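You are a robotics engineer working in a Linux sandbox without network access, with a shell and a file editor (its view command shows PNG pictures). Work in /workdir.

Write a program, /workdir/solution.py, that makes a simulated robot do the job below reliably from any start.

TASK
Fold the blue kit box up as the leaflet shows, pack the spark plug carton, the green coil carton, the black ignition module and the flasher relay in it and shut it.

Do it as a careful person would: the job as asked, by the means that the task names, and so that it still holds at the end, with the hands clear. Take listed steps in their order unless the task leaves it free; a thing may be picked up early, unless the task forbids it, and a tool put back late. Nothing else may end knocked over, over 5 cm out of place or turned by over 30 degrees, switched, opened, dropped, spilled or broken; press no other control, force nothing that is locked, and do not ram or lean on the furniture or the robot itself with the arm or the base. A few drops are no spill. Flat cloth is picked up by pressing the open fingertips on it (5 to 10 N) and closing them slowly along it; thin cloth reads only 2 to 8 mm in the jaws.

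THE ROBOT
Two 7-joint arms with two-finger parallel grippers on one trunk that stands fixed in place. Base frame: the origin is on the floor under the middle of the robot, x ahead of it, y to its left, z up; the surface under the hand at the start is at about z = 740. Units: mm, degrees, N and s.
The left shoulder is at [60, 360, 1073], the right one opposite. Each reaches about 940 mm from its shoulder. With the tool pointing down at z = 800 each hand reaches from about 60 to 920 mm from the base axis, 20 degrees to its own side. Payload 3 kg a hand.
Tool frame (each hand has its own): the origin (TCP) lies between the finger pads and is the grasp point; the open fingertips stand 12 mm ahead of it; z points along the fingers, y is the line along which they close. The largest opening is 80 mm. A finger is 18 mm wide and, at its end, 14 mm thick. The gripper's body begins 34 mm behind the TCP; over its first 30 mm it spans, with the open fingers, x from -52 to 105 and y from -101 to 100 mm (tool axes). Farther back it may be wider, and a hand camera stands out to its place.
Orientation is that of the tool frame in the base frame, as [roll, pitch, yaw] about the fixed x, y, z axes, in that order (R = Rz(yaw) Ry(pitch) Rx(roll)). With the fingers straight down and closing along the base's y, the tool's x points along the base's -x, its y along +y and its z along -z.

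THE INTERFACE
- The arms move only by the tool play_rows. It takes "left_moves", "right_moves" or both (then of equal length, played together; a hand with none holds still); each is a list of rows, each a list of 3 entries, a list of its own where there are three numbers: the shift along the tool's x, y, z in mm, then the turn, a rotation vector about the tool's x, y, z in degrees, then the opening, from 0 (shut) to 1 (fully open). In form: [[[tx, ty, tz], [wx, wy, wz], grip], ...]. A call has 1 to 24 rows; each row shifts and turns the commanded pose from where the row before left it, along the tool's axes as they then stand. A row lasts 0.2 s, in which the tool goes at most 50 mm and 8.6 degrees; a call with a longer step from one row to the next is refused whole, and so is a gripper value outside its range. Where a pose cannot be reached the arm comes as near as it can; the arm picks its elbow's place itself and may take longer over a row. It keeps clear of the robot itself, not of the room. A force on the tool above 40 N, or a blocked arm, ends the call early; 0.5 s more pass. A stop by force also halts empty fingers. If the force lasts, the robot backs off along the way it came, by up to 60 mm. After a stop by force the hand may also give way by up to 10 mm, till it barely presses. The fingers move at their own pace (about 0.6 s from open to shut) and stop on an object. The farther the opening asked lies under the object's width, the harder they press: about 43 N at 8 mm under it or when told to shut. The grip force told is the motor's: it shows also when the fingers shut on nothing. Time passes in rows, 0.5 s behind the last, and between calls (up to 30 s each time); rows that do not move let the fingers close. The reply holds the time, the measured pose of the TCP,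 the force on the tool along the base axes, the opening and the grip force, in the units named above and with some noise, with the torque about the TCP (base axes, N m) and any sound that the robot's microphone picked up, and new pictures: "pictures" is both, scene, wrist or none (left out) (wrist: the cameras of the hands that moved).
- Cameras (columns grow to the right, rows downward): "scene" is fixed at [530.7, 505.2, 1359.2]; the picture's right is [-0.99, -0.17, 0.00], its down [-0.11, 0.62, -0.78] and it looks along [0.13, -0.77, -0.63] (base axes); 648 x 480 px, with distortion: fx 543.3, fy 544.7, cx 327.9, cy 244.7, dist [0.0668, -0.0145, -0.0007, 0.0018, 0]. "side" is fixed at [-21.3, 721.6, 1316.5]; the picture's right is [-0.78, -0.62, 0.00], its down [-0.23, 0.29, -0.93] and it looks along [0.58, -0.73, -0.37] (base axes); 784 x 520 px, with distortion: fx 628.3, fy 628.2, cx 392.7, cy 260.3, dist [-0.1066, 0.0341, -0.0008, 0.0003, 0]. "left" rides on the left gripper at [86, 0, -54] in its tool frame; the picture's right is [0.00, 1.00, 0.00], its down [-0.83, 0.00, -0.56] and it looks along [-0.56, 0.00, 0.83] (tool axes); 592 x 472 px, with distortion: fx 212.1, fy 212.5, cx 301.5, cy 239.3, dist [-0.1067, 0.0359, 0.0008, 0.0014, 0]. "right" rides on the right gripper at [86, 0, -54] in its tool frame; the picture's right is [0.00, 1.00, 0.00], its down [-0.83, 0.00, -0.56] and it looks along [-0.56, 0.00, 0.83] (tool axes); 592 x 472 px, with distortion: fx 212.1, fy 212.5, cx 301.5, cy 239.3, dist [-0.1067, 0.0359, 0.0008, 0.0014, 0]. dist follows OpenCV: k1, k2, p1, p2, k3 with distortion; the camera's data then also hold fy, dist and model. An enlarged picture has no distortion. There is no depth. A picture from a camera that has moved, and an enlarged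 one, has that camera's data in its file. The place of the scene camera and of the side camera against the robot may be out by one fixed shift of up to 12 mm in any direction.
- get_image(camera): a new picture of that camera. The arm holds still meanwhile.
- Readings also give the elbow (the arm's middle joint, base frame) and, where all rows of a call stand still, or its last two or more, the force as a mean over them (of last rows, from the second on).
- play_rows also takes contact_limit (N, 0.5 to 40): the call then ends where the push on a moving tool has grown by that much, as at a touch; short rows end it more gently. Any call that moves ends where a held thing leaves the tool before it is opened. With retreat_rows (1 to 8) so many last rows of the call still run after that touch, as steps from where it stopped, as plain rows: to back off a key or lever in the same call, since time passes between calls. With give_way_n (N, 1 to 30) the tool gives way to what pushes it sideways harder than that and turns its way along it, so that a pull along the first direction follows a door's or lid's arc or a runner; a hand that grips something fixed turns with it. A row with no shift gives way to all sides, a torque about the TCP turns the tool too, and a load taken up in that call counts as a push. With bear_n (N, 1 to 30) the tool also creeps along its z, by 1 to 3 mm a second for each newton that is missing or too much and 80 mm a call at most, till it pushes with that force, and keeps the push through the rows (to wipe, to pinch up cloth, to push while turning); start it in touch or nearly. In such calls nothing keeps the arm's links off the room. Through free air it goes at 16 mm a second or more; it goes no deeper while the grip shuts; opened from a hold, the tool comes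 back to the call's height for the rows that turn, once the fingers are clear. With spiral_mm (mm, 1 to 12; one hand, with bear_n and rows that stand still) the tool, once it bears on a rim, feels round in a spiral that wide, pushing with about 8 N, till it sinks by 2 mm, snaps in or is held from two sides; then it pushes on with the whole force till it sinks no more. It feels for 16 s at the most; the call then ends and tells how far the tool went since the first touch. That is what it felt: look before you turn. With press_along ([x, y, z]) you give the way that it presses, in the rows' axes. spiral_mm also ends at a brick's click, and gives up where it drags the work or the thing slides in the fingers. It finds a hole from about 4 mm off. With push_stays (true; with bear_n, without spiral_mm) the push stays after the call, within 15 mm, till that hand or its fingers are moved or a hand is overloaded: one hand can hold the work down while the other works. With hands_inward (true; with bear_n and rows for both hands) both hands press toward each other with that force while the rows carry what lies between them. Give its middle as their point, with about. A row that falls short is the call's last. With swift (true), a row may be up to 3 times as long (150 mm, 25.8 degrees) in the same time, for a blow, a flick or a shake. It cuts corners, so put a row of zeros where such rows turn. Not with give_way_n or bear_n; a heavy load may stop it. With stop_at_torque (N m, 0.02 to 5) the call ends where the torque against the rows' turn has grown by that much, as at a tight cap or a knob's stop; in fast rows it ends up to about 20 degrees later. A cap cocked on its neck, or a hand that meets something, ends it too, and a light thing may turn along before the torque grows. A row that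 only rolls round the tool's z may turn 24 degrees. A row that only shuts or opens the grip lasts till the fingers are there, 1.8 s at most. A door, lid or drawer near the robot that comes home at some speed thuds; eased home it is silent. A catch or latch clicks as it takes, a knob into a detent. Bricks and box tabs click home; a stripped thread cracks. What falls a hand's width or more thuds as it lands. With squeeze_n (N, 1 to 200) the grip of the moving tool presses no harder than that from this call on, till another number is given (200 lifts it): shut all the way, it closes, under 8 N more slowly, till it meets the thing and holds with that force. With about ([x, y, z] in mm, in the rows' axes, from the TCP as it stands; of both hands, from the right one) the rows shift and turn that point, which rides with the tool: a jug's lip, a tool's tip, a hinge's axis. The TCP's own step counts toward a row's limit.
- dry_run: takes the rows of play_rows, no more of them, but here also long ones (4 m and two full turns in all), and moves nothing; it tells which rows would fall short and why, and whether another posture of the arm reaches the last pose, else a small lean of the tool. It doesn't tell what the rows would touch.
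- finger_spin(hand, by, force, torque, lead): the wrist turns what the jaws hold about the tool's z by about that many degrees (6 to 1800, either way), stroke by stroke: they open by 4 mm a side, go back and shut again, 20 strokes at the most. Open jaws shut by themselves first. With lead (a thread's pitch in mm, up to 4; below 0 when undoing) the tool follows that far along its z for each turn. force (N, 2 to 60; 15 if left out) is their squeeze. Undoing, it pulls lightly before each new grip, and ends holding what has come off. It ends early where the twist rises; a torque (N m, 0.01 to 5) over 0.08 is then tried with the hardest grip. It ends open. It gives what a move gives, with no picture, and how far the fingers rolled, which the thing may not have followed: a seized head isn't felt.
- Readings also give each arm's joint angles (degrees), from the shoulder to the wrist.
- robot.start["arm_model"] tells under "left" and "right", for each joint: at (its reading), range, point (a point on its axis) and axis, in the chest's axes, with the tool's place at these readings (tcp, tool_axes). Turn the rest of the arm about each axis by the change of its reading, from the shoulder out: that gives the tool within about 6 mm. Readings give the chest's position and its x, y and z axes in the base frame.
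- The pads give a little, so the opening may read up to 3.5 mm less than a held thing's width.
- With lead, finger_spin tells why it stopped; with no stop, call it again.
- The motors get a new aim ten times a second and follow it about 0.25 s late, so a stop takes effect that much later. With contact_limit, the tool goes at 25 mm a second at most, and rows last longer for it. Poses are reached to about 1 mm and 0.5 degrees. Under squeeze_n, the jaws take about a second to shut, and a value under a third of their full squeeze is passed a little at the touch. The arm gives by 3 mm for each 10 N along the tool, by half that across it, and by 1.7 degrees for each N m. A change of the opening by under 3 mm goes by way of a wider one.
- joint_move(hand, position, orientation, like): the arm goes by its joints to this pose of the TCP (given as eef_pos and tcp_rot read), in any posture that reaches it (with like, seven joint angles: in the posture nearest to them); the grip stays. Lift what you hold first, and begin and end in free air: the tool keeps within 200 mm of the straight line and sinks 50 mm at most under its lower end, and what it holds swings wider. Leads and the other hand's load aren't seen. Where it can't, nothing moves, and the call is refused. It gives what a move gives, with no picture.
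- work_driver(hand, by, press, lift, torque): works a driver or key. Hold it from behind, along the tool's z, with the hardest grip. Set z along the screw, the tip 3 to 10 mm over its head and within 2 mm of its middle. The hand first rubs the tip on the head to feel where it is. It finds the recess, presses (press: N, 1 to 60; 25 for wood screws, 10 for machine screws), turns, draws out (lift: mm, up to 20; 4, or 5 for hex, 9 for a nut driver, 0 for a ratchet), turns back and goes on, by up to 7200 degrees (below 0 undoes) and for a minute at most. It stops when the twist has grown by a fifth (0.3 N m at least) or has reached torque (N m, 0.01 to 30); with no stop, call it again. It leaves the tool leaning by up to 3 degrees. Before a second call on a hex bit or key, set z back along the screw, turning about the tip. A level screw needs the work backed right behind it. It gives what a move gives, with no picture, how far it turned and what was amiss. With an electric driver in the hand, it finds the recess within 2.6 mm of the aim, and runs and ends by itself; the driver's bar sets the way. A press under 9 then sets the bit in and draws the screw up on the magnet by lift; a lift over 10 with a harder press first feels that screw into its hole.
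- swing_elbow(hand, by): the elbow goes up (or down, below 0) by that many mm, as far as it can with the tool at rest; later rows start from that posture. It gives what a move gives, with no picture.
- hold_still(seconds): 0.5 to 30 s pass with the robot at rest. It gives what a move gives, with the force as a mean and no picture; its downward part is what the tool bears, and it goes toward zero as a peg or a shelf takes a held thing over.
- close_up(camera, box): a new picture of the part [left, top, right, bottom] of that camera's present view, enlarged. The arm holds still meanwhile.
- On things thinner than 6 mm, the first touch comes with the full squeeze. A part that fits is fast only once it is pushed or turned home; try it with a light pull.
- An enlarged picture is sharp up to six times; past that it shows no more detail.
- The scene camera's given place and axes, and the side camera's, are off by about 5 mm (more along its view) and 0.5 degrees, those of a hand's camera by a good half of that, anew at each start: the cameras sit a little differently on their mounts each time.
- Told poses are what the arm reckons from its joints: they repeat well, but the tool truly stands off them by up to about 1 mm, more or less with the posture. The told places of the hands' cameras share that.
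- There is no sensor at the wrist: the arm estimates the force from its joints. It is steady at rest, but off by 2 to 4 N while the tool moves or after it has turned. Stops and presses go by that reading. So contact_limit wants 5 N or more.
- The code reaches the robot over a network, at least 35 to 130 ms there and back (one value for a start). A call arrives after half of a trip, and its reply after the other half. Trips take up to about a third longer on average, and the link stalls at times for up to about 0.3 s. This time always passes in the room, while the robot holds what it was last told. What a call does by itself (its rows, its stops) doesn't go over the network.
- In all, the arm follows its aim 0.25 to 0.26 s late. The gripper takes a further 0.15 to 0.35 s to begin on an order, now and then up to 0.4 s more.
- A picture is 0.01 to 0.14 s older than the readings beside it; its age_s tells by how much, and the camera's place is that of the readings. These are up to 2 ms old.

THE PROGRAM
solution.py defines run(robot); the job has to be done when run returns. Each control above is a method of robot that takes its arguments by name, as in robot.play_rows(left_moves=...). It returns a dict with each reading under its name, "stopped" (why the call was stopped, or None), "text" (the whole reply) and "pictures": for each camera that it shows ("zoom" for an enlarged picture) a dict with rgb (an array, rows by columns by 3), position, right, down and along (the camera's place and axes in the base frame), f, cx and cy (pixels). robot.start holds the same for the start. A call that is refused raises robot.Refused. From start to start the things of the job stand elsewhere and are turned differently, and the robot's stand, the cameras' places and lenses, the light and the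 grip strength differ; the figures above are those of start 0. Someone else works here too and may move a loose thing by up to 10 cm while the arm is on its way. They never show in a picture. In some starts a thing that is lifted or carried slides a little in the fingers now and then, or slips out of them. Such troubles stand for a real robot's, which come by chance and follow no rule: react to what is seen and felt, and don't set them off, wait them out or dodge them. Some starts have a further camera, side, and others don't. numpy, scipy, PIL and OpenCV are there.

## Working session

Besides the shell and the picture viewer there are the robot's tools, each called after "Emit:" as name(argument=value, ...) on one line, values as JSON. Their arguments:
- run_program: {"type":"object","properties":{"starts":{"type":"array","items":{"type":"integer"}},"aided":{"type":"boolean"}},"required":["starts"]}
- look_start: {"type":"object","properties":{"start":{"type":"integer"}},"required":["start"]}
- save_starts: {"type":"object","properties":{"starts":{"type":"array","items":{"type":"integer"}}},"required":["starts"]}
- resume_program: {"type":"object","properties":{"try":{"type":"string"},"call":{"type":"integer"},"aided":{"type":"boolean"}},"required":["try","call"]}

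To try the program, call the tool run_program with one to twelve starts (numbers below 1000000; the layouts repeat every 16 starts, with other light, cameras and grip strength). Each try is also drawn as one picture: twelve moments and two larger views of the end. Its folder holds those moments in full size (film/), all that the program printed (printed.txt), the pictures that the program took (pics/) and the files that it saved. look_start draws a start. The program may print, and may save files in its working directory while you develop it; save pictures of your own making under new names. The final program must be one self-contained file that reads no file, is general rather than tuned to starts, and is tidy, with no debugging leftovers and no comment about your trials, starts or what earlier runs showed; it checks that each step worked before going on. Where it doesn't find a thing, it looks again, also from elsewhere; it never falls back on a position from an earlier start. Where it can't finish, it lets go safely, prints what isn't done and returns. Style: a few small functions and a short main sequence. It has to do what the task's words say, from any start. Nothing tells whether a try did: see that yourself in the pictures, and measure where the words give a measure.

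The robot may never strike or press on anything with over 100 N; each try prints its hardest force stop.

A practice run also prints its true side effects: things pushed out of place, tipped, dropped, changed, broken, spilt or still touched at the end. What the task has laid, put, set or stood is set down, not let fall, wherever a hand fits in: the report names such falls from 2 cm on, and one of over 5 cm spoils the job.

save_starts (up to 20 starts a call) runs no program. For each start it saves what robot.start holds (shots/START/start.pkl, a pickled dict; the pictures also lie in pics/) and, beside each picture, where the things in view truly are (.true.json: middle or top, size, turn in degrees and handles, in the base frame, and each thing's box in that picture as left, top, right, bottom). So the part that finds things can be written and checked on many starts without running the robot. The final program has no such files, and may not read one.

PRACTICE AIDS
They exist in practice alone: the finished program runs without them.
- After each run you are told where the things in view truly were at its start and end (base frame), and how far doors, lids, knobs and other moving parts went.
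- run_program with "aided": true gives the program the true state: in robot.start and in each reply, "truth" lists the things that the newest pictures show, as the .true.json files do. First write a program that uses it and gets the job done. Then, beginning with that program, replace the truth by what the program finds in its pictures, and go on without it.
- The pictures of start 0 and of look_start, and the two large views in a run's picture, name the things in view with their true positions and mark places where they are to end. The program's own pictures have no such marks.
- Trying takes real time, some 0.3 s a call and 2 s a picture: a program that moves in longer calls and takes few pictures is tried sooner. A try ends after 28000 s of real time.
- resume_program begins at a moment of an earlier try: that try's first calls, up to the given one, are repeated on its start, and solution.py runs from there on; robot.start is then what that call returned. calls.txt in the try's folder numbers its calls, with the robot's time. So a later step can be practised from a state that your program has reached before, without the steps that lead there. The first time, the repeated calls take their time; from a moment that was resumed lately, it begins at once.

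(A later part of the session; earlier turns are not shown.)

```bash
cd /workdir && cat src/d_handle.py
```

```text
# ---------------------------------------------------------------- keeping track

class Cell:
    """The two hands and all that is known of the table."""

    def __init__(self, robot):
        self.robot = robot
        self.left, self.right = self.hands = Hand(robot, 'left'), Hand(robot, 'right')
        self.box, self.parts, self.room = Box(WORK_POSE), kit_parts(), None


def astray(box, views):
    """Does much of the box's supposed outline lie on bare table?"""
    rims = [box.rims(view.eye) for view in views]
    return max(np.mean((view.sample(view.maps['wood'], rim) > 0.5) & (view.edge_distance(rim) < -5))
               for view, rim in zip(views, rims)) > 0.06


def track(box, views, *creases):
    """Bring the box's pose and the named creases up to date, searching afresh if the box has been moved."""
    for search in (False, True):
        if search:
            search_box(box, views)
        fit_box(box, views, (8, 4, 1.5) if search else (4, 1.5))
        for name in creases:
            scan_crease(box, views, name)
        fit_box(box, views, (2, 1))
        if not astray(box, views):
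            return
    raise Trouble('the box does not look as expected')


def look(box, hand, way, *creases):
    hand.travel(way, 90)
    hand.move(way)
    track(box, [View(hand)], *creases)


def withdraw(cell, ahead=0):
    """Raise both hands to where their cameras see the whole table."""
    play({hand: hand.route(Way(np.array([583 + ahead, y, TABLE + 260]), tool(-X, 8), JAW), 110)
          for hand, y in zip(cell.hands, (200, -420))})


def survey(cell, *creases):
    """Find the box and, while it is open, the parts; from a second place if need be."""
    missing = set(cell.parts)
    for ahead in (0, 90):
        withdraw(cell, ahead)
        views = [View(hand) for hand in cell.hands]
        if not ahead:
            cell.room = cell.room or find_room(views)
            track(cell.box, views, *creases)
        if cell.box.angles['lid'] > 20:
            return
        missing -= set(find_parts(cell.parts, views, cell.room))
        if not missing:
            return
    raise Trouble('cannot find the ' + ' or the '.join(part.name for part in missing))


# ---------------------------------------------------------------- handling the parts

def hand_blocks(gap):
    """Opposite corners, in tool axes, of the blocks that make up a hand."""
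    blocks = [((-26, -104, -130), (26, 104, -34)), ((-53, -20, -88), (-26, 20, -44)), ((78, -18, -88), (112, 18, -48)),
              ((26, -8, -105), (80, 8, -70)), ((-50, -50, -260), (50, 50, -130))]
    for sign, (half, thick, start, end) in product((1, -1), ((14, 26, -34, -6), (9, 14, -6, TIP))):
        blocks.append(((-half, sign * gap / 2, start), (half, sign * (gap / 2 + thick), end)))
    return np.sort(blocks, axis=1)


def is_free(cell, way, part):
    """Is there room at this waypoint for a hand that is after the given part?"""
    room, blocks = cell.room, hand_blocks(way.gap)
    x, y, z = (np.array([corner for block in blocks for corner in product(*block.T)]) @ way.axes.T + way.place).T
    at_easel = (x > room.easel + 0.25 * (z - TABLE) - 5) & (y > room.easel_from - 25) & (y < room.easel_to + 25)
    if at_easel.any() or y.min() < room.wall + 7 or z.min() < TABLE + 3:
        return False
    rims = cell.box.rims(way.place)
    points = np.concatenate([rims[rims[:, 2] > TABLE + 8] - 3 * Z] + [other.rim(other.pose) for other in cell.parts if other is not part])
    points = ((points - way.place) @ way.axes)[:, None]
    return not ((points > blocks[:, 0] - 4) & (points < blocks[:, 1] + 4)).all(2).any()


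def hand_for(cell, part):
    return cell.left if part.pose[1] > -150 else cell.right


def first_possible(cell, hand, part, choices):
    """Of (cost, waypoint) pairs, the cheapest waypoint that is free and in reach."""
    ways = (way for _, way in sorted(choices, key=lambda choice: choice[0]))
    return next((way for way in ways if is_free(cell, way, part) and hand.reaches(way)), None)


def plan_grasp(cell, hand, part, square):
    """A square grasp is upright and straight across the part's width, as the box's walls demand."""
    length, width, height, symmetry = part.shape
    place = np.r_[part.pose[:2], TABLE + max(22, height - 11)]
    leans, skews = ([0], [0]) if square else ((0, -10, 10, -20, 20, -30), (0, -15, 15, -30, 30))
    choices = []
    for lean, skew, heading in product(leans, skews, range(0, 360, symmetry if square else min(symmetry, 90))):
        span = width if heading % symmetry == 0 else length
        axes = tool(np.r_[polar(1, part.pose[2] + heading + skew), 0], lean)
        cost = abs(lean) + 1.5 * abs(skew) + span - width + abs(hand.roll(axes) + 30 * hand.side) / 10
        choices += [(cost - margin, Way(place, axes, span + margin + abs(skew) / 3)) for margin in (24, 12)]
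    return first_possible(cell, hand, part, [choice for choice in choices if choice[1].gap <= JAW])


def pick(cell, hand, part, square):
    """Look at the part from close above until it stays where it was seen, then grip it."""
    settled = False
    for _ in range(5):
        grasp = plan_grasp(cell, hand, part, square)
        if grasp is None:
            raise Trouble(f'no room to grip the {part.name}')
        hand.travel(grasp, 120)
        if settled:
            break
        before = part.pose
        if part not in find_parts(cell.parts, [View(hand)], cell.room):
            raise Trouble(f'the {part.name} is not where it was')
        settled = np.linalg.norm((part.pose - before)[:2]) < 12
    hand.move(Way(grasp.place + 30 * Z, step=20))
    if hand.move(grasp._replace(step=4), contact_limit=8):
        raise Trouble(f'the fingers met something beside the {part.name}')
    hand.grip(0, squeeze=35)
    if not part.shape[1] - 5 < hand.read('width') < (part.shape[1] + 7 if square else grasp.gap - 3):
        hand.grip(grasp.gap)
        raise Trouble(f'the {part.name} is not properly in the jaws')


def held_at(hand, part, pose, floor=0):
    """The waypoint at which a part that has just been gripped would rest at another pose."""
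    spin = turn(Z, pose[2] - part.pose[2])
    place = spin @ (hand.place - [*part.pose[:2], 0]) + [*pose[:2], floor]
    return Way(place, spin @ hand.axes, min(JAW, hand.read('width') + 7))


def put(hand, part, way, lift):
    """Carry the gripped part at that height, lower it until it rests and let go."""
    if way is None:
        hand.grip(min(JAW, hand.read('width') + 10))
        raise Trouble(f'no room to set the {part.name} down')
    height = hand.place[2] - TABLE + lift
    hand.move(Way(hand.place + lift * Z, step=15))
    hand.travel(way._replace(gap=0), height)
    hand.move(Way(way.place - Z, step=2.5), contact_limit=5)
    hand.grip(way.gap)
    hand.rise(110)


def work_zone(box):
    """A map, 1 mm to the cell, of where the card and the hands will sweep the table."""
    goal = Box(WORK_POSE)
    areas = [goal.point(np.c_[trapezium(half, start, half, end), [0] * 4])
             for half, start, end in ((175, -190, 378), (35, -262, 0), (253, 225, 290))]
    for share in np.linspace(0, 2, 41):
        areas.append(Box(on_the_way(box, min(share, 1), max(share - 1, 0)), box.angles).rims(2 * TABLE * Z))
    zone = np.zeros((1400, 1100), np.uint8)
    for area in areas:
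        cv2.fillConvexPoly(zone, cv2.convexHull(np.int32(area[:, :2] + (0, 900))), 1)
    return cv2.dilate(zone, np.ones((19, 19)))


def in_zone(zone, points):
    return map_coordinates(zone, (points[:, 1] + 900, points[:, 0]), order=0).any()


def parking_place(cell, hand, part, zone):
    """The nearest waypoint that leaves the gripped part out of the way, with room for a square grasp."""
    zone = cv2.dilate(zone, np.ones((17, 17)))
    others = np.concatenate([other.rim(other.pose)[:, :2] for other in cell.parts if other is not part])
    heading = np.degrees(np.arctan2(hand.axes[1, 0], hand.axes[0, 0]))
    choices = []
    for x, y, camera_side in product(range(530, 800, 15), range(-640, 260, 10), (90, 180, 270)):
        pose = x, y, part.pose[2] + camera_side - heading
        if zone[y + 900, x] or (y > -150) != (hand is cell.left) or np.hypot(x - 60, y - 360 * hand.side) > 755:
            continue
        rim = part.rim(pose)
        if in_zone(zone, rim) or not cell.room.on_table(rim, 12).all() or cdist(rim[:, :2], others).min() < 50:
            continue
        way = held_at(hand, part, pose)
        upright = Way(way.place - 8 * Y + 8 * X, tool(np.r_[polar(1, camera_side), 0]), way.gap + 12)
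        if is_free(cell, upright, part):
            choices.append((np.linalg.norm(way.place - hand.place) + abs(hand.roll(way.axes) + 30 * hand.side) / 3, way))
    return first_possible(cell, hand, part, choices)


def drag(hand, way, shift, degrees, force):
    """Press on something flat and slide it over the table."""
    hand.travel(way, 70)
    hand.move(Way(way.place + 18 * Z), Way(way.place + 3 * Z, step=8))
    hand.press(force)
    hand.move(Way(hand.place + np.r_[shift, 0], turn(Z, degrees) @ hand.axes, step=8), swing=3,
              bear_n=force, press_along=(hand.axes.T @ -Z).tolist())
    hand.rise(70)


def pull_out(cell, hand, part):
    """Slide a part that no grasp can reach toward the middle of the table."""
    top = np.r_[part.pose[:2], TABLE + part.shape[2] + 2]
    choices = []
    for heading, lean in product((0, 180), (0, -10, 10, -20, 20, -30)):
        axes = tool(np.r_[polar(1, part.pose[2] + heading + 90), 0], lean)
        choices.append((abs(lean), Way(top - axes @ (9 * np.sign(lean), 0, TIP), axes, 25)))
    way = first_possible(cell, hand, part, choices)
    if way is None:
        raise Trouble(f'cannot get at the {part.name}')
    across = way.axes[:2, 0] / np.linalg.norm(way.axes[:2, 0])
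    drag(hand, way, 40 * across * np.sign(across @ (WORK_AREA - part.pose[:2])), 0, 5)


def park(cell, part):
    hand = hand_for(cell, part)
    if plan_grasp(cell, hand, part, square=False) is None:
        return pull_out(cell, hand, part)
    pick(cell, hand, part, square=False)
    way = parking_place(cell, hand, part, work_zone(cell.box))
    put(hand, part, way, way and clearance(cell, part, way))


def clearance(cell, part, way):
    """How high the part has to be lifted to pass over what lies on its way."""
    points = np.concatenate([cell.box.rims(way.place)] + [other.rim(other.pose) for other in cell.parts if other is not part])
    near = cdist(points[:, :2], np.linspace(part.pose[:2], way.place[:2], 30)).min(1) < (60 if way.axes[2, 2] < -0.99 else 140)
    return np.max(points[near, 2], initial=TABLE) - TABLE + 14


def is_packed(box, part):
    return (np.abs((part.rim(part.pose) - box.point((0, 0, 0))) @ box.axes())[:, :2] < (85, 70)).all() and box.angles['front wall'] > 70


def clear_table(cell):
    """Move the loose parts out of the way of the folding."""
    for _ in range(8):
        zone = work_zone(cell.box)
        parts = [part for part in cell.parts if in_zone(zone, part.rim(part.pose)) and not is_packed(cell.box, part)]
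        if not parts:
            return
        park(cell, max(parts, key=lambda part: (plan_grasp(cell, hand_for(cell, part), part, False) is not None, part.shape[2])))
        survey(cell)
    raise Trouble('parts still lie in the way')


# ---------------------------------------------------------------- placing the blank

def on_the_way(box, slid, turned):
    """The box's pose once these shares of the shift and of the turn to the work pose are made."""
    middle = box.point(MIDDLE) + slid * (Box(WORK_POSE).point(MIDDLE) - box.point(MIDDLE))
    yaw = box.pose[2] + turned * wrap(WORK_POSE[2] - box.pose[2])
    return np.r_[(middle - turn(Z, yaw) @ MIDDLE)[:2], yaw]


def place_blank(cell):
    """Slide the blank to where both hands can work round it."""
    box, hand = cell.box, cell.right
    for _ in range(12):
        shift, degrees = (Box(WORK_POSE).point(MIDDLE) - box.point(MIDDLE))[:2], wrap(WORK_POSE[2] - box.pose[2])
        if np.linalg.norm(shift) < 10 and abs(degrees) < 3:
            return
        if abs(degrees) > 40:
            shift[0] = min(shift[0], cell.room.easel - 280 - box.point(MIDDLE)[0])
            degrees *= np.linalg.norm(shift) < 20
        degrees = np.clip(DRAG_GAIN * degrees, -80, 80)
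        drag(hand, Way(box.point(MIDDLE) + (TIP + CARD) * Z, turn(Z, -degrees / 2) @ tool(-X), JAW), DRAG_GAIN * shift, degrees, 7)
        hand.rise(200)
        views = [View(hand)]
        search_box(box, views)
        track(box, views)
    raise Trouble('the blank will not slide into place')


def calibrate(cell):
    """Learn how each camera sits on its hand from three views of the flat blank."""
    for hand in cell.hands:
        withdraw(cell)
        views = []
        for camera_side, y, height in ((Y, 90, 110), (X, 40, 190), (-Y, -30, 110)):
            hand.travel(cell.box.at((0, y, height), tool(camera_side)))
            views.append(View(hand))
        fit_mount(hand, cell.box, views)
        if astray(cell.box, views):
            hand.mount = np.zeros(6)
            raise Trouble('the views of the blank do not agree')
```

```bash
cd /workdir && cat src/e_fold.py src/f_main.py src/dev.py; cat mk lg
```

```text
# ---------------------------------------------------------------- folding

FROM_BACK, FROM_FRONT = tool(Y, 15), tool(-Y, 15)  # leaning apart keeps the two forearms clear of each other


def hold(box, hand, point, axes, force):
    """Press the box down with open fingers, so that it stays put while the other hand works."""
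    hand.travel(box.at(point, axes, gap=JAW))
    hand.move(box.at(np.add(point, 18 * Z), axes), box.at(np.add(point, 6 * Z), axes, step=8))
    hand.press(force)


def leading_edge(axes, out):
    """The lower edge of the shut fingers' end that faces against the direction out, in tool axes."""
    corners = np.array([(x, y, TIP) for x in (-9, 9) for y in (-14, 14)])
    for direction in (out, Z):
        along = corners @ axes.T @ direction
        corners = corners[along < along.min() + 0.1]
    return corners.mean(0)


def fingertip(box, name, offset, axes):
    """A maker of waypoints for the fingers' leading edge, given as (outward, upward) from a panel's crease."""
    panel = PANELS[name]
    contact = leading_edge(axes, panel.out)
    return lambda outward, upward, step=40: box.at((panel.hinge + outward) * panel.out + upward * Z + offset, axes, contact, 0, step)


def prise(hand, tip, length, arc):
    """Press the fingertips against the edge of a flat panel and take it up along an arc."""
    hand.travel(tip(length + 7, 62), 75)
    hand.move(tip(length + 7, 20), tip(length + 6, 4, 8), tip(length + 6, -1.5, 2), tip(length - 4, -1.5, 2.5), Way(), squeeze_n=200)
    hand.move(*[tip(*point, 4) for point in arc])
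    hand.move(tip(length + 4, arc[-1][1], 12))


def fold_up(cell, name, offset, lifting, pushing, end, seconds):
    """Fold a panel that lies on the table, and hold it bent past its goal, since the card springs back."""
    box, hand, panel = cell.box, cell.right, PANELS[name]
    length = max(np.dot(panel.outline, panel.out[:2])) - panel.hinge
    tip = fingertip(box, name, offset, pushing)
    if box.angles[name] < 14:
        prise(hand, fingertip(box, name, offset, lifting), length, [polar(length - 4, angle) for angle in range(0, 53, 4)])
    else:
        hand.travel(tip(length + 6, 62), 75)
    under = [tip(u + 0.5, max(5, v - 8), 6) for u, v in (polar(length - 2, angle) for angle in range(14, 90, 6))]
    over = [tip(*polar(length - 11, angle) + polar(CARD / 2, angle - 90) + (0, CARD / 2)) for angle in np.linspace(92, end, 10)]
    hand.move(tip(length + 6, 6, 12), *under, *over)
    if seconds:
        cell.robot.hold_still(seconds=seconds)
    hand.move(*over[::-2], tip(30, length - 7), tip(30, 62))


def fold_ear(cell, hand, name, axes):
    """Push an ear round the end of its upright side, far into the tray."""
    panel = PANELS[name]
    outside = SIDES[name.split()[0]] * X

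    def tip(angle, above=0, step=10):
        (cos, sin), crease = polar(1, angle), 86 * outside + panel.hinge * panel.out + (36 + above) * Z
        along, normal = cos * panel.out - sin * outside, cos * outside + sin * panel.out
        return cell.box.at(crease + 44 * along + normal * (CARD / 2 + np.abs(normal) @ (14, 9, 0)), axes, gap=0, step=step)
    start = min(cell.box.angles[name], 0)
    hand.travel(tip(start - 20), 85)
    hand.move(tip(start - 20, step=20), *[tip(angle) for angle in np.linspace(start - 5, 154, 16)])
    cell.robot.hold_still(seconds=12)
    hand.move(tip(130), tip(105), tip(80), tip(80, 35, 20))


def fold_pair(cell, hand, kind, lookout, fold, least):
    """Fold the near and the far panel of a kind, each until it stands."""
    box = cell.box
    names = [f'{end} {kind}' for end in SIDES]
    watched = names + [name for name, panel in PANELS.items() if panel.parent in names]
    look(box, hand, box.at(*lookout), *watched)
    for name in names * 2:
        if box.angles[name] < least:
            fold(name)
            box.angles[name] = 90
            look(box, hand, box.at(*lookout), *watched)
    if min(box.angles[name] for name in names) < least:
        raise Trouble(f'a {kind} does not stand')


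def fold_sides(cell):
    hold(cell.box, cell.left, (0, -108, 0), tool(X), 28)
    fold_pair(cell, cell.right, 'side', ((0, 120, 130), FROM_BACK),
              lambda name: fold_up(cell, name, 54 * Y, FROM_BACK, FROM_BACK, 150, 15), 80)


def fold_front_ears(cell):
    hold(cell.box, cell.right, (0, 170, 0), FROM_BACK, 25)
    fold_pair(cell, cell.left, 'front ear', ((0, -60, 110), FROM_FRONT), lambda name: fold_ear(cell, cell.left, name, FROM_FRONT), 75)


def roll_point(wall, roll, reach):
    """(outward, upward) of a point on the inner wall, with the front wall and the roll beyond it at these angles."""
    return polar(52, wall) + polar(reach, wall + roll)


def fold_front(cell):
    """Raise the front wall, roll the inner wall over the ears and press its tabs into the slots."""
    box, hand = cell.box, cell.left
    creases = 'front wall', 'wall top', 'inner wall'
    hold(box, cell.right, (52, 113, 0), tool(X), 25)
    look(box, hand, box.at((0, -130, 130), FROM_FRONT), *creases)
    if sum(box.angles[name] for name in creases) < 20:
        arc = [roll_point(*angles, 52.5) for angles in ((1, 6), (3, 14), (7, 20), (12, 22), (20, 22), (28, 20), (36, 18), (44, 16))]
        prise(hand, fingertip(box, 'front wall', -12 * X, tool(-Y, -4)), 108.5, arc)

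    def finger(outward, upward, step=6, gap=30):
        return box.at((-12, -74.5 - outward, upward), tool(X), (0, -gap / 2 - 14, TIP), gap, step)
    hand.travel(finger(118, 70), 85)
    hand.move(finger(115, 12, 40),
              *[finger(*roll_point(wall, roll, 54) - (0, 12)) for wall, roll in ((15, 0), (17, 14), (22, 28), (30, 30), (40, 30), (50, 30), (60, 30))],
              *[finger(*roll_point(wall, roll, 40) + (0, (roll - 30) / 15)) for wall, roll in ((70, 30), (80, 30), (90, 30), (90, 50), (90, 70), (90, 90))],
              finger(-41, 26, 4))
    for gap in (24, 18, 13, 8, 4):
        with suppress(Slip):
            hand.move(finger(-12.5 - gap, 26, 4, gap), *[Way()] * 4, squeeze_n=40)
    hand.grip(0, 40)
    hand.grip(16)
    hand.move(finger(-25, 12, 4, 16))
    hand.grip(0, 40)
    hand.grip(24)
    hand.rise(85)
    hand.move(box.at((-12, -63, 62), tool(X), gap=0), *[Way()] * 4, box.at((-12, -63, 57), tool(X), step=3))
    hand.press(10)
    box.angles.update(dict.fromkeys(creases, 90))
    look(box, hand, box.at((0, -60, 110), FROM_FRONT), *creases)
    if hand.clicks < 2 or box.angles['front wall'] < 80:
        raise Trouble('the tabs have not clicked into their slots')


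def fold_back_ears(cell):
    hold(cell.box, cell.left, (0, -73, 55), tool(-Y, 20), 15)
    fold_pair(cell, cell.right, 'back ear', ((0, 80, 110), FROM_BACK), lambda name: fold_ear(cell, cell.right, name, FROM_BACK), 80)


def fold_wings_and_flap(cell):
    """The flap is only creased lightly: its spring against the front wall is what keeps the lid shut."""
    box, lookout = cell.box, ((0, 260, 110), FROM_BACK)
    hold(box, cell.left, (0, 150, 0), FROM_FRONT, 25)
    fold_pair(cell, cell.right, 'wing', lookout, lambda name: fold_up(cell, name, 243 * Y, FROM_BACK, FROM_BACK, 156, 12), 85)
    if box.angles['flap'] < 30:
        fold_up(cell, 'flap', 0, tool(Y), tool(Y, 8), 92, 0)
        box.angles['flap'] = 45
        look(box, cell.right, box.at(*lookout), 'flap')
    if box.angles['flap'] < 30:
        raise Trouble('the flap is not creased')


def set_up(cell):
    clear_table(cell)
    place_blank(cell)
    calibrate(cell)


STEPS = [set_up, fold_sides, fold_front_ears, fold_front, fold_back_ears, fold_wings_and_flap]

# ======== dev harness
import pickle, builtins, os, time, traceback
np.set_printoptions(precision=1,suppress=True,linewidth=250)
def print(*a):
    with open('log.txt','a') as f: builtins.print(*a,file=f)
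SHORT={n:''.join(w[0] for w in n.split()).upper() if ' ' in n else n for n in PANELS}; SHORT.update({'far wing':'FWG','near wing':'NWG'})
class Spy:
    def __init__(s,r): s.r=r; s.start=r.start; s.T={}; s.fresh={}; s.n=0; s.t=r.start['t']; s.pics=[]; s.verbose=False; s.note(r.start)
    def note(s,r):
        tr=r.get('truth') or []
        if isinstance(tr,dict): tr=tr.get('things',tr)
        for t in tr:
            n=t['name'].replace('blue kit box ','').replace('right ','near ').replace('left ','far ').replace('lid ','').replace('black ','').replace('green ',''); s.T[n]=s.fresh[n]=t
    def __getattr__(s,k):
        def call(**kw):
            r=getattr(s.r,k)(**kw); s.n+=1
            if k=='get_image': s.note(r); s.pics.append((s.n,kw['camera'],r['pictures'][kw['camera']]))
            elif k!='dry_run':
                s.t=r['t']; s.fresh={}
                ex=[l[:150] for l in r['text'].split('\n') if not l.startswith(('t:','left_','right_','chest','left joints','right joints','stops so'))]
                hs=[h for h in ('left','right') if h+'_moves' in kw]
                F=max([np.linalg.norm(r[h+'_ft_force']) for h in hs]+[0])
                if r['stopped'] or [e for e in ex if 'push stays' not in e and 'bear' not in e] or (F>13 and 'bear_n' not in kw) or s.verbose: print('    #%d t=%.0f'%(s.n,s.t),r['stopped'] and r['stopped'][:50],ex[:3],*['%s %s F%s w%.1f'%(h[0],np.array(r[h+'_eef_pos']),np.array(r[h+'_ft_force']),r[h+'_width']) for h in hs])
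                if r['right_elbow'][1]<-440: print('    ELBOW',s.n,r['right_elbow'])
            return r
        return call
def spy(name,after):
    f=globals()[name]
    def g(*a,**k):
        try: r=f(*a,**k)
        except Trouble: after(None,*a,**k); raise
        after(r,*a,**k); return r
    globals()[name]=g
def dump(kind,views,**k):
    pickle.dump(dict(kind=kind,pics=[(v.hand.name,v.picture,v.hand.mount,v.hand.gains) for v in views],T=dict(SPY.T),fresh=set(SPY.fresh),room=CELL.room and tuple(CELL.room),**k),open('d%04d_%s.pkl'%(SPY.n,kind),'wb'))
_track=track
def track(box,views,*creases):
    dump('box',views,pose=box.pose,angles=dict(box.angles),creases=creases)
    try: _track(box,views,*creases)
    finally:
        t=SPY.fresh.get('blue kit box'); e=t and np.r_[box.pose[:2]-t['centre'][:2],wrap(box.pose[2]-t['yaw'])]
        print('  #%d t=%.0f box'%(SPY.n,SPY.t),''.join(v.hand.name[0] for v in views),box.pose,'err',e,' '.join('%s=%.0f%s'%(SHORT[n],a,'/%.0f'%SPY.fresh[n]['now'] if n in SPY.fresh else '') for n,a in box.angles.items() if abs(a)>3 or n in SPY.fresh and abs(SPY.fresh[n]['now'])>3))
_fp=find_parts
def find_parts(parts,views,room):
    dump('parts',views,parts=[(p.pose,p.shape) for p in parts])
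    F=_fp(parts,views,room); o=[]
    for p in F:
        t=SPY.fresh.get(p.name); o.append('%s%s%s%s'%(p.name.split()[0],np.int32(p.pose),'*'*p.shapes.index(p.shape),'e'+str(np.int32(np.round(np.r_[p.pose[:2]-t['centre'][:2],wrap(p.pose[2]-t['yaw'],p.shape[3])]))) if t else ''))
    print('  #%d parts'%SPY.n,' '.join(' '.join(o).split()).replace('[ ','[')); return F
spy('fit_mount',lambda r,h,b,v:(dump('mount',v,pose=b.pose),print('  mount',h.name,np.round(h.mount,2).tolist(),b.pose,SPY.T.get('blue kit box',{}).get('centre'),SPY.T.get('blue kit box',{}).get('yaw'))))
spy('pick',lambda r,c,h,p,square:print('  #%d pick'%SPY.n,p.name,h.name,h.place,'roll %.0f lean %.0f'%(h.roll(h.axes),-np.degrees(np.arcsin(h.axes[2,0]))),'w',h.read('width')))
spy('put',lambda r,h,p,w,l:print('  #%d put'%SPY.n,p.name,w and w.place,l))
spy('find_room',lambda r,v:print('  room',r and np.array(r)))
def state(c): return dict(box=(c.box.pose,c.box.angles),parts=[(p.pose,p.shape) for p in c.parts],room=tuple(c.room),hands=[(h.mount,h.gains,h.clicks) for h in c.hands])
def load(c,f):
    S=pickle.load(open(f,'rb')); c.box=Box(*S['box']); c.room=Room(*S['room'])
    for p,q in zip(c.parts,S['parts']): p.pose,p.shape=q
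    for h,q in zip(c.hands,S['hands']): h.mount,h.gains,h.clicks=q
def run(robot):
    global SPY,CELL
    SPY=Spy(robot); CELL=c=Cell(SPY); t0=time.time()
    try:
        if RESUME: load(c,RESUME)
        survey(c)
        for i,step in list(enumerate(STEPS))[FIRST:LAST]:
            print('STEP',i,step.__name__,'#%d t=%.0f real %.0f'%(SPY.n,SPY.t,time.time()-t0)); pickle.dump(state(c),open('state%d.pkl'%i,'wb'))
            SPY.verbose=i in VERBOSE
            for k in range(TRIES):
                try: step(c); break
                except Trouble as e:
                    print('  TROUBLE #%d'%SPY.n,e)
                    if k==TRIES-1: raise
                    survey(c)
            survey(c)
        print('END #%d t=%.0f real %.0f'%(SPY.n,SPY.t,time.time()-t0)); pickle.dump(state(c),open('state%d.pkl'%(i+1),'wb'))
    except Exception: print(traceback.format_exc()[-700:]); SPY.get_image(camera='scene')
#!/bin/bash
# mk FIRST LAST [resume_state] [tries] [verbose]
cd /workdir; cat src/[a-f]_*.py src/dev.py > solution.py
echo "FIRST,LAST,RESUME,TRIES,VERBOSE=${1:-0},${2:-99},'${3:+/workdir/runs/$3/state$1.pkl}',${4:-1},[$5]" >> solution.py; python3 -c "import solution"
#!/bin/bash
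n=$(ls /workdir/runs|tail -1|cut -c1-3); for d in /workdir/runs/${n}_*; do echo $d; cut -c1-${1:-250} $d/log.txt | grep -vE "${2:-zzzz}"; done
```

```bash
cd /workdir && cat old/steps.py
```

```text
L,Rr='left','right'; N=[(None,)]
def cs(a): return np.cos(np.radians(a)),np.sin(np.radians(a))
def at(b,point,R,off=(0,0,12.5),g=None,step=40):
    R=b.B@R; return (b.P(*point)-R@np.array(off,float),R,g,step)
def rep(b,h,tag): print('%-8s'%tag,h[0],'d',b.B.T@(b.pos(h)-b.p[h]),'F',b.B.T@b.F(h),'w',b.last[h+'_width'],b.last[h+'_finger_force'],'t',b.last['t'])
def up(b,h,z=130,g=None):
    p=b.p[h].copy(); p[2]=740+z; b.mv(h,(p,None,g))
def hold(b,h,x,y,R,n=25,g=1,top=80):
    b.mv(h,at(b,(x,y,top),R,g=g),at(b,(x,y,20),R),at(b,(x,y,5),R,step=8))
    b.mv(h,*N*3,bear_n=n,push_stays=True,press_along=(b.R[h].T@-Z).tolist())
def place(b,goal=(590,-110)):
    for k in range(4):
        b.frame(); d=np.r_[goal,740]-b.c; yaw=b.T['blue kit box']['yaw']; da=(180-yaw+180)%360-180
        if np.linalg.norm(d)<8 and abs(da)<3: break
        hold(b,Rr,0,60,tool(X),7,top=40)
        b.c=b.c+1.45*d; b.B=rv(Z,yaw+1.45*da)
        p=at(b,(0,60,0),tool(X)); p[0][2]=b.p[Rr][2]
        b.mv(Rr,p[:2],step=8,turn=3,bear_n=7); up(b,Rr,40); b.look('placed')
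def lift(b,h,hinge,out,length,cam,end,wait,table=True,rend=40,away=0*Y):
    hinge=np.array(hinge,float); ax=np.cross(out,Z); R0=tool(cam)
    off=np.abs(R0.T@out)@[9,14,0]*(R0.T@-out)+[0,0,12.5]
    def P(u,z,lean=0,step=40): return at(b,hinge+u*out+z*Z+away*(z>60),rv(ax,lean)@R0,off,0,step)
    b.mv(h,P(length+6,65),P(length+6,20,8*table))
    if table:
        for over,top in ((0,5),(1.2,5),(2.4,6),(3.6,8),(3.6,21)):
            r=length-over
            b.mv(h,P(r+6,2,8,8),P(r+5,-2,8,2),P(r,-2,8,2.5),*[P(r*cs(a)[0],r*cs(a)[1],8,3) for a in (0,top/3,top*2/3,top)],P(r+6,r*cs(top)[1],8,6)); b.look('stroke',('right',))
        b.mv(h,P(length+6,0,0,8))
        drop=0; a0=8
    else:
        b.mv(h,P(length+6,-7,0,10)); a0=0
    r=length-4
    way=[P(r*cs(a0)[0],length*cs(a0)[1]-6.5,0,4)]
    for a in range(a0+4,90,4):
        r=length-4*np.clip((60-a)/40,0,1); way.append(P(r*cs(a)[0]+.75*cs(a)[1],r*cs(a)[1]-6.5))
    for a in np.linspace(92,end,10):
        r=np.interp(a,[90,end],[length-7,rend]); way.append(P(r*cs(a)[0]+.75*cs(a)[1],.75+r*cs(a)[1]-.75*cs(a)[0]))
    b.mv(h,*way[:12]); rep(b,h,'mid'); b.mv(h,*way[12:]); rep(b,h,'over'); b.look('over')
    b.last=b.r.hold_still(seconds=wait)
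    b.mv(h,*way[:-11:-2],P(20,length-7),P(20,65)); b.look('free'); b.frame()
def sides(b):
    b.mv(Rr,at(b,(100,120,70),tool(X),g=0))
    hold(b,L,0,-108,tool(X),28); b.look(); b.frame()
    lift(b,Rr,(86,50,0),X,52.5,X,148,15,False,away=80*Y)
    lift(b,Rr,(-86,50,0),-X,52.5,X,148,15,away=80*Y)
def ear(b,h,sx,sy,cam,end=154,wait=8):
    hinge=np.array([86*sx,72*sy,0]); r=45 if sy<0 else 43
    def P(a,z,g,step=40):
        Q=rv(Z,a*sx*sy); return at(b,hinge+Q@[0,r*sy,z],Q@tool(cam),g=g,step=step)
    b.mv(h,P(0,110,.5),P(0,36,.5,20)); b.grip(h,0,squeeze_n=20); rep(b,h,'pinch')
    b.mv(h,*[P(a,36,0) for a in np.linspace(0,end,21)[1:]]); rep(b,h,'bent'); print(b.last[h+'_joint angles']); b.look('bent')
    b.last=b.r.hold_still(seconds=wait)
    b.mv(h,*[P(a,36,0) for a in np.linspace(end,88,10)[1:]],P(88,36,.3),P(88,110,.3)); b.look('free'); b.frame()
def front(b):
    h=L; hinge=np.array((-12,-74.5,0)); out=-Y; ax=np.cross(out,Z); R0=tool(-Y); off=[-9,0,12.5]
    def P(u,z,lean=0,step=40): return at(b,hinge+u*out+z*Z,rv(ax,lean)@R0,off,0,step)
    def K(t,f,r=56): return 52*np.array(cs(t))+r*np.array(cs(t+f))
    b.mv(h,P(115,90),P(115,20),P(114,4,4,8),P(113,-1.5,4,2),P(104.5,-1.5,4,2.5),*N,squeeze_n=200); rep(b,h,'edge')
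    b.mv(h,*[P(*K(t,f,52.5),4,4) for t,f in ((1,6),(3,14),(7,20),(12,22),(20,22),(28,20),(36,18),(44,16))]); rep(b,h,'first'); b.look('first')
    b.mv(h,P(120,75)); b.look('set')
    w=30
    def P(u,z,step=40,w=w): return at(b,hinge+u*out+z*Z,tool(X),(0,-w/2-14,12.5),w/80,step)
    b.mv(h,P(115,70),P(115,12))
    b.mv(h,*[P(*(K(t,f,54)-[0,12]),6) for t,f in ((15,0),(17,14),(22,28),(30,30),(40,30),(50,30),(60,30))]); rep(b,h,'second'); b.look('second')
    b.mv(h,*[P(*(K(t,f,r)+[0,dz]),6) for t,f,r,dz in ((70,30,42,0),(80,30,40,0),(90,30,40,0),(90,50,40,2),(90,70,40,3),(90,90,40,4))]); rep(b,h,'90'); b.look('90')
    for z in (45,35,26):
        b.mv(h,P(-41,z,4)); rep(b,h,str(z)); b.look()
    for w in (24,18,13,8,4):
        b.mv(h,P(1.5-w-14,26,4,w),*N*4,squeeze_n=40); rep(b,h,'w%d'%w); b.look()
    b.grip(h,0); rep(b,h,'shut'); b.look()
    b.grip(h,.3); up(b,h,100); b.look('free')
def corner(R0,out):
    C=np.array([[i*9,j*14,12.5] for i in (-1,1) for j in (-1,1)])@R0.T
    C=C[C@out<(C@out).min()+.1]
    return R0.T@C[C[:,2]<C[:,2].min()+.1].mean(0)
def fold(b,h,hinge,out,length,R0,R1,end,wait,away=0*Y,top=62,over=4):
    hinge=np.array(hinge,float)
    def P(u,z,lean=0,step=40): return at(b,hinge+u*out+z*Z+away*(z>60),R0,corner(R0,out),0,step)
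    r=length-over
    b.mv(h,P(length+7,top),P(length+7,20),P(length+6,4,0,8),P(length+6,-1.5,0,2),P(r,-1.5,0,2.5),*N,squeeze_n=200); rep(b,h,'edge')
    b.mv(h,*[P(r*cs(a)[0],r*cs(a)[1],0,4) for a in range(0,53,4)]); rep(b,h,'first'); b.look('first',(h,))
    w=P(length+4,r*.74,0,12); R0=R1; b.mv(h,w,P(length+6,6,0,12)); b.look('set',(h,)); b.frame()
    way=[P((length-2)*cs(a)[0]+.75*cs(a)[1],max(5,(length-2)*cs(a)[1]-8),0,6) for a in range(14,90,6)]
    for a in np.linspace(92,end,10):
        r=length-11; way.append(P(r*cs(a)[0]+.75*cs(a)[1],.75+r*cs(a)[1]-.75*cs(a)[0]))
    b.mv(h,*way[:6]); rep(b,h,'mid'); b.mv(h,*way[6:]); rep(b,h,'over'); b.look('over',(h,))
    b.wait(wait)
    b.mv(h,*way[:-11:-2],P(20,length-7),P(20,top)); b.look('free'); b.frame()
def back_ear(b,sx,end=154,wait=12):
    h=Rr; R=rv(X,-15)@tool(Y); hinge=np.array([86*sx,72,36.]); r=44
    def P(a,dz=0,step=10):
        d=np.array([-sx*cs(a)[1],cs(a)[0],0]); n=np.array([sx*cs(a)[0],cs(a)[1],0])
        corner=np.array([14*sx*(1 if a<90 else -1),9*np.clip(a/10,-1,1),0])
        return at(b,hinge+dz*Z+r*d+n*(.75+np.abs(n)@[14,9,0]),R,g=0,step=step)
    b.mv(h,P(-25,35,40),P(-25,0,20),*[P(a) for a in np.linspace(-10,end,16)]); rep(b,h,'ear'); b.look('bent',(h,))
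    b.wait(wait); b.mv(h,P(130),P(105),P(80),P(80,35,20)); b.look('free',(h,))
def carry(b,h,p,R,q,Q,w,top=835,sq=30):
    g=min(1,(w+24)/80); hi=lambda v:np.r_[v[:2],top]
    b.mv(h,(hi(b.p[h]),),(hi(p),R,g),(p+[0,0,25],),(p,None,None,10)); b.grip(h,0,squeeze_n=sq); b.st('grip')
    b.mv(h,(hi(p),None,None,20)); b.wait(1); b.st('lifted')
    b.mv(h,(hi(q),Q),(q+[0,0,20],None,None,20),(q,None,None,6)); b.st('down'); b.grip(h,(w+7)/80); b.mv(h,(hi(q),None,None,20)); b.look('put')
def K(t,f,r): return 52.5*np.array(cs(t))+r*np.array(cs(t+f))
def pack8(b):
    def it(n,z): t=b.T[n]; return np.r_[t['centre'][:2],740.+z],t['yaw']
    D=tool(-X); b.mv(L,([600,150,850],D))
    p,a=it('spark plug carton',22); R=rv(Z,a+180)@rv(Y,-15)@D
    carry(b,Rr,p,R,np.array([760,-480,762.]),R,24,830)
    p,a=it('spark plug carton',22)
    carry(b,Rr,p,rv(Z,(a+90)%180-90)@D,b.P(0,42,23.5),b.B@tool(X),24)
    b.mv(Rr,([620,-450,850],))
    p,a=it('black ignition module',22)
    carry(b,L,p,rv(Z,a)@D,b.P(5,-16,23.5),b.B@tool(-Y),38)
    p,a=it('flasher relay',22)
    carry(b,L,p,rv(Z,-90)@D,b.P(53,-14,23.5),b.B@tool(X),32)
    b.mv(L,([600,150,850],))
    p,a=it('green coil carton',34)
    carry(b,Rr,p,rv(Z,a)@D,b.P(-47,-16,35.5),b.B@tool(X),45,850)
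def back_wall(b):
    h=Rr; R=rv(X,30)@tool(-Y); hinge=np.array((0,74.5,0.75))
    def Q(a,fl,g,dz=0,step=10): return at(b,hinge+rv(X,a)@([0,194.5,0]+rv(X,fl-90)@[0,0,35+dz]),rv(X,a+fl-90)@tool(X),(0,0,0),g,step)
    b.mv(h,Q(0,68,.6,70,40))
    b.mv(L,at(b,(0,-78,90),R,g=1),at(b,(0,-65,60),R,step=8)); b.mv(L,*N*4,bear_n=12,push_stays=True,press_along=(b.R[L].T@-Z).tolist()); rep(b,L,'hold')
    b.look(); b.frame()
    b.mv(h,Q(0,68,.6)); b.grip(h,0,squeeze_n=20); rep(b,h,'pinch')
    b.mv(h,*[Q(a,68-a*.5,0) for a in range(10,91,10)]); rep(b,h,'swing'); b.look('swing')
    b.wait(10); b.mv(h,*[Q(a,45,0) for a in (75,65,55,45)]); b.grip(h,.6); b.mv(h,Q(45,45,.6,40)); b.look('set')
def lid_pose(b,t,f,r,step=8,gap=0):
    R=rv(X,np.interp(t+f,[70,125],[-45,-20]))@tool(Y); n=np.array([0,cs(t+f)[1],-cs(t+f)[0]])
    return at(b,[0,74.5,.75]+np.r_[0,K(t,f,r)]+n*(.75+gap+9*abs(n@R[:,0])),R,g=0,step=step)
def flap_pose(b,f,fl,r=33,step=8,t=90):
    a=t+f+fl; n=np.array([0,cs(a)[1],-cs(a)[0]])
    return at(b,[0,74.5,.75]+np.r_[0,K(t,f,142)+r*np.array(cs(a))]+.75*n,rv(X,40)@tool(-Y),[-9,0,12.5],1,step)
def lid(b):
    h=Rr
    b.mv(h,lid_pose(b,30,0,215,40),lid_pose(b,24,0,175,40),lid_pose(b,24,0,130,20),squeeze_n=200); b.look('in')
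    for seg in (((33,0,130),(45,0,129)),((60,0,124),(72,3,118)),((84,6,112),),((90,15,106),),((90,30,100),)):
        b.mv(h,*[lid_pose(b,*q,12) for q in seg]); b.look('C')
    up(b,L,82); b.mv(L,at(b,(0,-150,75),rv(X,40)@tool(-Y))); b.look('L off')
    for t,f,r in ((90,45,95),(90,60,92)): b.mv(h,lid_pose(b,t,f,r)); b.look('C')
def tuck(b):
    h=Rr; b.frame(); R=rv(X,36)@tool(-Y)
    def T(y,z,step=4): return at(b,(0,y,z),R,[-9,0,12.5],1,step)
    b.mv(L,T(-105,115,40),T(-85,110),T(-70,97),T(-59,86)); b.look('tuck'); rep(b,L,'tuck')
    for f,z in ((63,81),(66,75),(69,70),(72,67),(75,67)):
        b.go(left=[T(-59,z,9)],right=[lid_pose(b,90,f,92)]); rep(b,h,'D'); b.look('D')
    b.mv(L,T(-70,70),T(-150,75,40)); b.look('L off')
    for f in (80,85,89,91.5):
        b.mv(h,lid_pose(b,90,f,92,3)); rep(b,h,'D'); b.look('D')
    b.wait(15); b.look('held'); b.mv(h,lid_pose(b,90,90,92,gap=110)); b.look('free')
    for k in range(2): b.wait(10); b.look('later')
```

```bash
cd /workdir && ./lg 200; ls runs/052_start0 | head -50; cut -c1-200 runs/052_start0/calls.txt | sed -n 25,60p
```

```text
/workdir/runs/052_start0
  room [ 505. -687.  207.  854. -402.   21.]
  #3 t=2 box lr [ 704.3 -190.7  159.9] err [ 2.3  1.3 -0.1] 
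  #3 parts coil[795 -538 1]e[-2 2 -2] spark[598 -516 41]e[1 2 -1] ignition[574 112 86]e[5 4 -1] flasher[805 78 -1]e[0 4 -4]
STEP 0 set_up #3 t=2 real 5
  #9 parts spark[596 -515 42]e[-1 2 1]
  #14 pick spark plug carton right [ 596.  -515.5  762. ] roll 43 lean -0 w 23.4
    #18 t=19 stopped in row 7 (right hand): the force on the to ["stopped in row 7 (right hand): the force on the tool changed by as much as was asked; the commanded pose now lies on the row's line, a
  #20 put spark plug carton [ 590. -540.  762.] 15.5
  #23 t=24 box lr [ 704.2 -190.1  159.8] err [ 2.2  1.9 -0.2] 
  #23 parts coil[796 -538 1]e[0 2 -2] spark[590 -538 0]e[1 2 0] ignition[574 111 87]e[4 4 1] flasher[805 79 9]e[1 4 6]
  #28 parts ignition[571 105 86]e[2 -2 -1] flasher[803 74 15]e[-2 -1 -3]
  #33 pick ignition module left [571.5 105.5 761.8] roll -94 lean 0 w 37.4
    #37 t=40 stopped in row 7 (left hand): the force on the too ["stopped in row 7 (left hand): the force on the tool changed by as much as was asked; the commanded pose now lies on the row's line, as
  #39 put ignition module [665.  130.  761.8] 14.0
  #42 t=45 box lr [ 704.1 -190.   159.8] err [ 2.1  2.  -0.2] 
  #42 parts coil[795 -538 0]e[-1 2 -3] spark[589 -538 0]e[1 2 0] ignition[669 137 88]e[5 4 -2] flasher[805 79 9]e[0 4 6]
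  #49 t=58 box r [ 627.3 -128.6  165.9] err [ 1.3  3.4 -0.1] 
  #56 t=68 box r [ 610.6 -117.7  168.9] err [ 1.6  1.3 -0.1] 
  #63 t=77 box r [ 605.3 -114.   170.4] err [ 1.3  1.  -0.6] 
  #70 t=86 box r [ 603.2 -112.9  171.2] err [2.2 1.1 0.2] 
  #77 t=95 box r [ 596.6 -110.5  172.1] err [1.6 1.5 0.1] 
  #84 t=104 box r [ 595.3 -110.2  172.4] err [1.3 0.8 0.4] 
  #91 t=113 box r [ 595.2 -110.2  172.6] err [ 1.2  0.8 -0.4] 
  #98 t=122 box r [ 596.2 -109.7  173.6] err [ 2.2  1.3 -0.4] 
  #105 t=130 box r [ 595.9 -109.9  174.2] err [1.9 1.1 0.2] 
  #112 t=139 box r [ 596.  -110.1  174.8] err [ 2.   1.9 -0.2] 
  #119 t=147 box r [ 595.8 -109.9  175.4] err [1.8 1.1 0.4] 
  #126 t=156 box r [ 595.8 -109.5  175.7] err [ 1.8  1.5 -0.3] 
  TROUBLE #126 the blank will not slide into place
Traceback (most recent call last):
  File "solution.py", line 992, in run
    try: step(c); break
         ~~~~^^^
  File "solution.py", line 918, in set_up
    place_blank(cell)
    ~~~~~~~~~~~^^^^^^
  File "solution.py", line 747, in place_blank
    raise Trouble('the blank will not slide into place')
<run_path>.Trouble: the blank will not slide into place

calls.txt
d0003_box.pkl
d0003_parts.pkl
d0009_parts.pkl
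d0023_box.pkl
d0023_parts.pkl
d0028_parts.pkl
d0042_box.pkl
d0042_parts.pkl
d0049_box.pkl
d0056_box.pkl
d0063_box.pkl
d0070_box.pkl
d0077_box.pkl
d0084_box.pkl
d0091_box.pkl
d0098_box.pkl
d0105_box.pkl
d0112_box.pkl
d0119_box.pkl
d0126_box.pkl
film
film.png
log.txt
pics
printed.txt
solution.py
state0.pkl
25 25.1 s dry_run
26 25.2 s dry_run
27 28.3 s play_rows
28 28.4 s get_image
29 28.9 s dry_run
30 29.8 s play_rows
31 31.2 s play_rows
32 33.3 s play_rows
33 34.9 s play_rows
34 35.1 s dry_run
35 35.9 s play_rows
36 37.2 s play_rows
37 39.5 s play_rows
38 40.7 s play_rows
39 41.8 s play_rows
40 45.0 s play_rows
41 45.0 s get_image
42 45.2 s get_image
43 48.8 s play_rows
44 49.9 s play_rows
45 51.3 s play_rows
46 55.8 s play_rows
47 56.8 s play_rows
48 58.1 s play_rows
49 58.2 s get_image
50 61.0 s play_rows
51 62.2 s play_rows
52 63.5 s play_rows
53 65.5 s play_rows
54 66.6 s play_rows
55 68.0 s play_rows
56 68.0 s get_image
57 70.8 s play_rows
58 72.0 s play_rows
59 73.3 s play_rows
60 74.8 s play_rows
```

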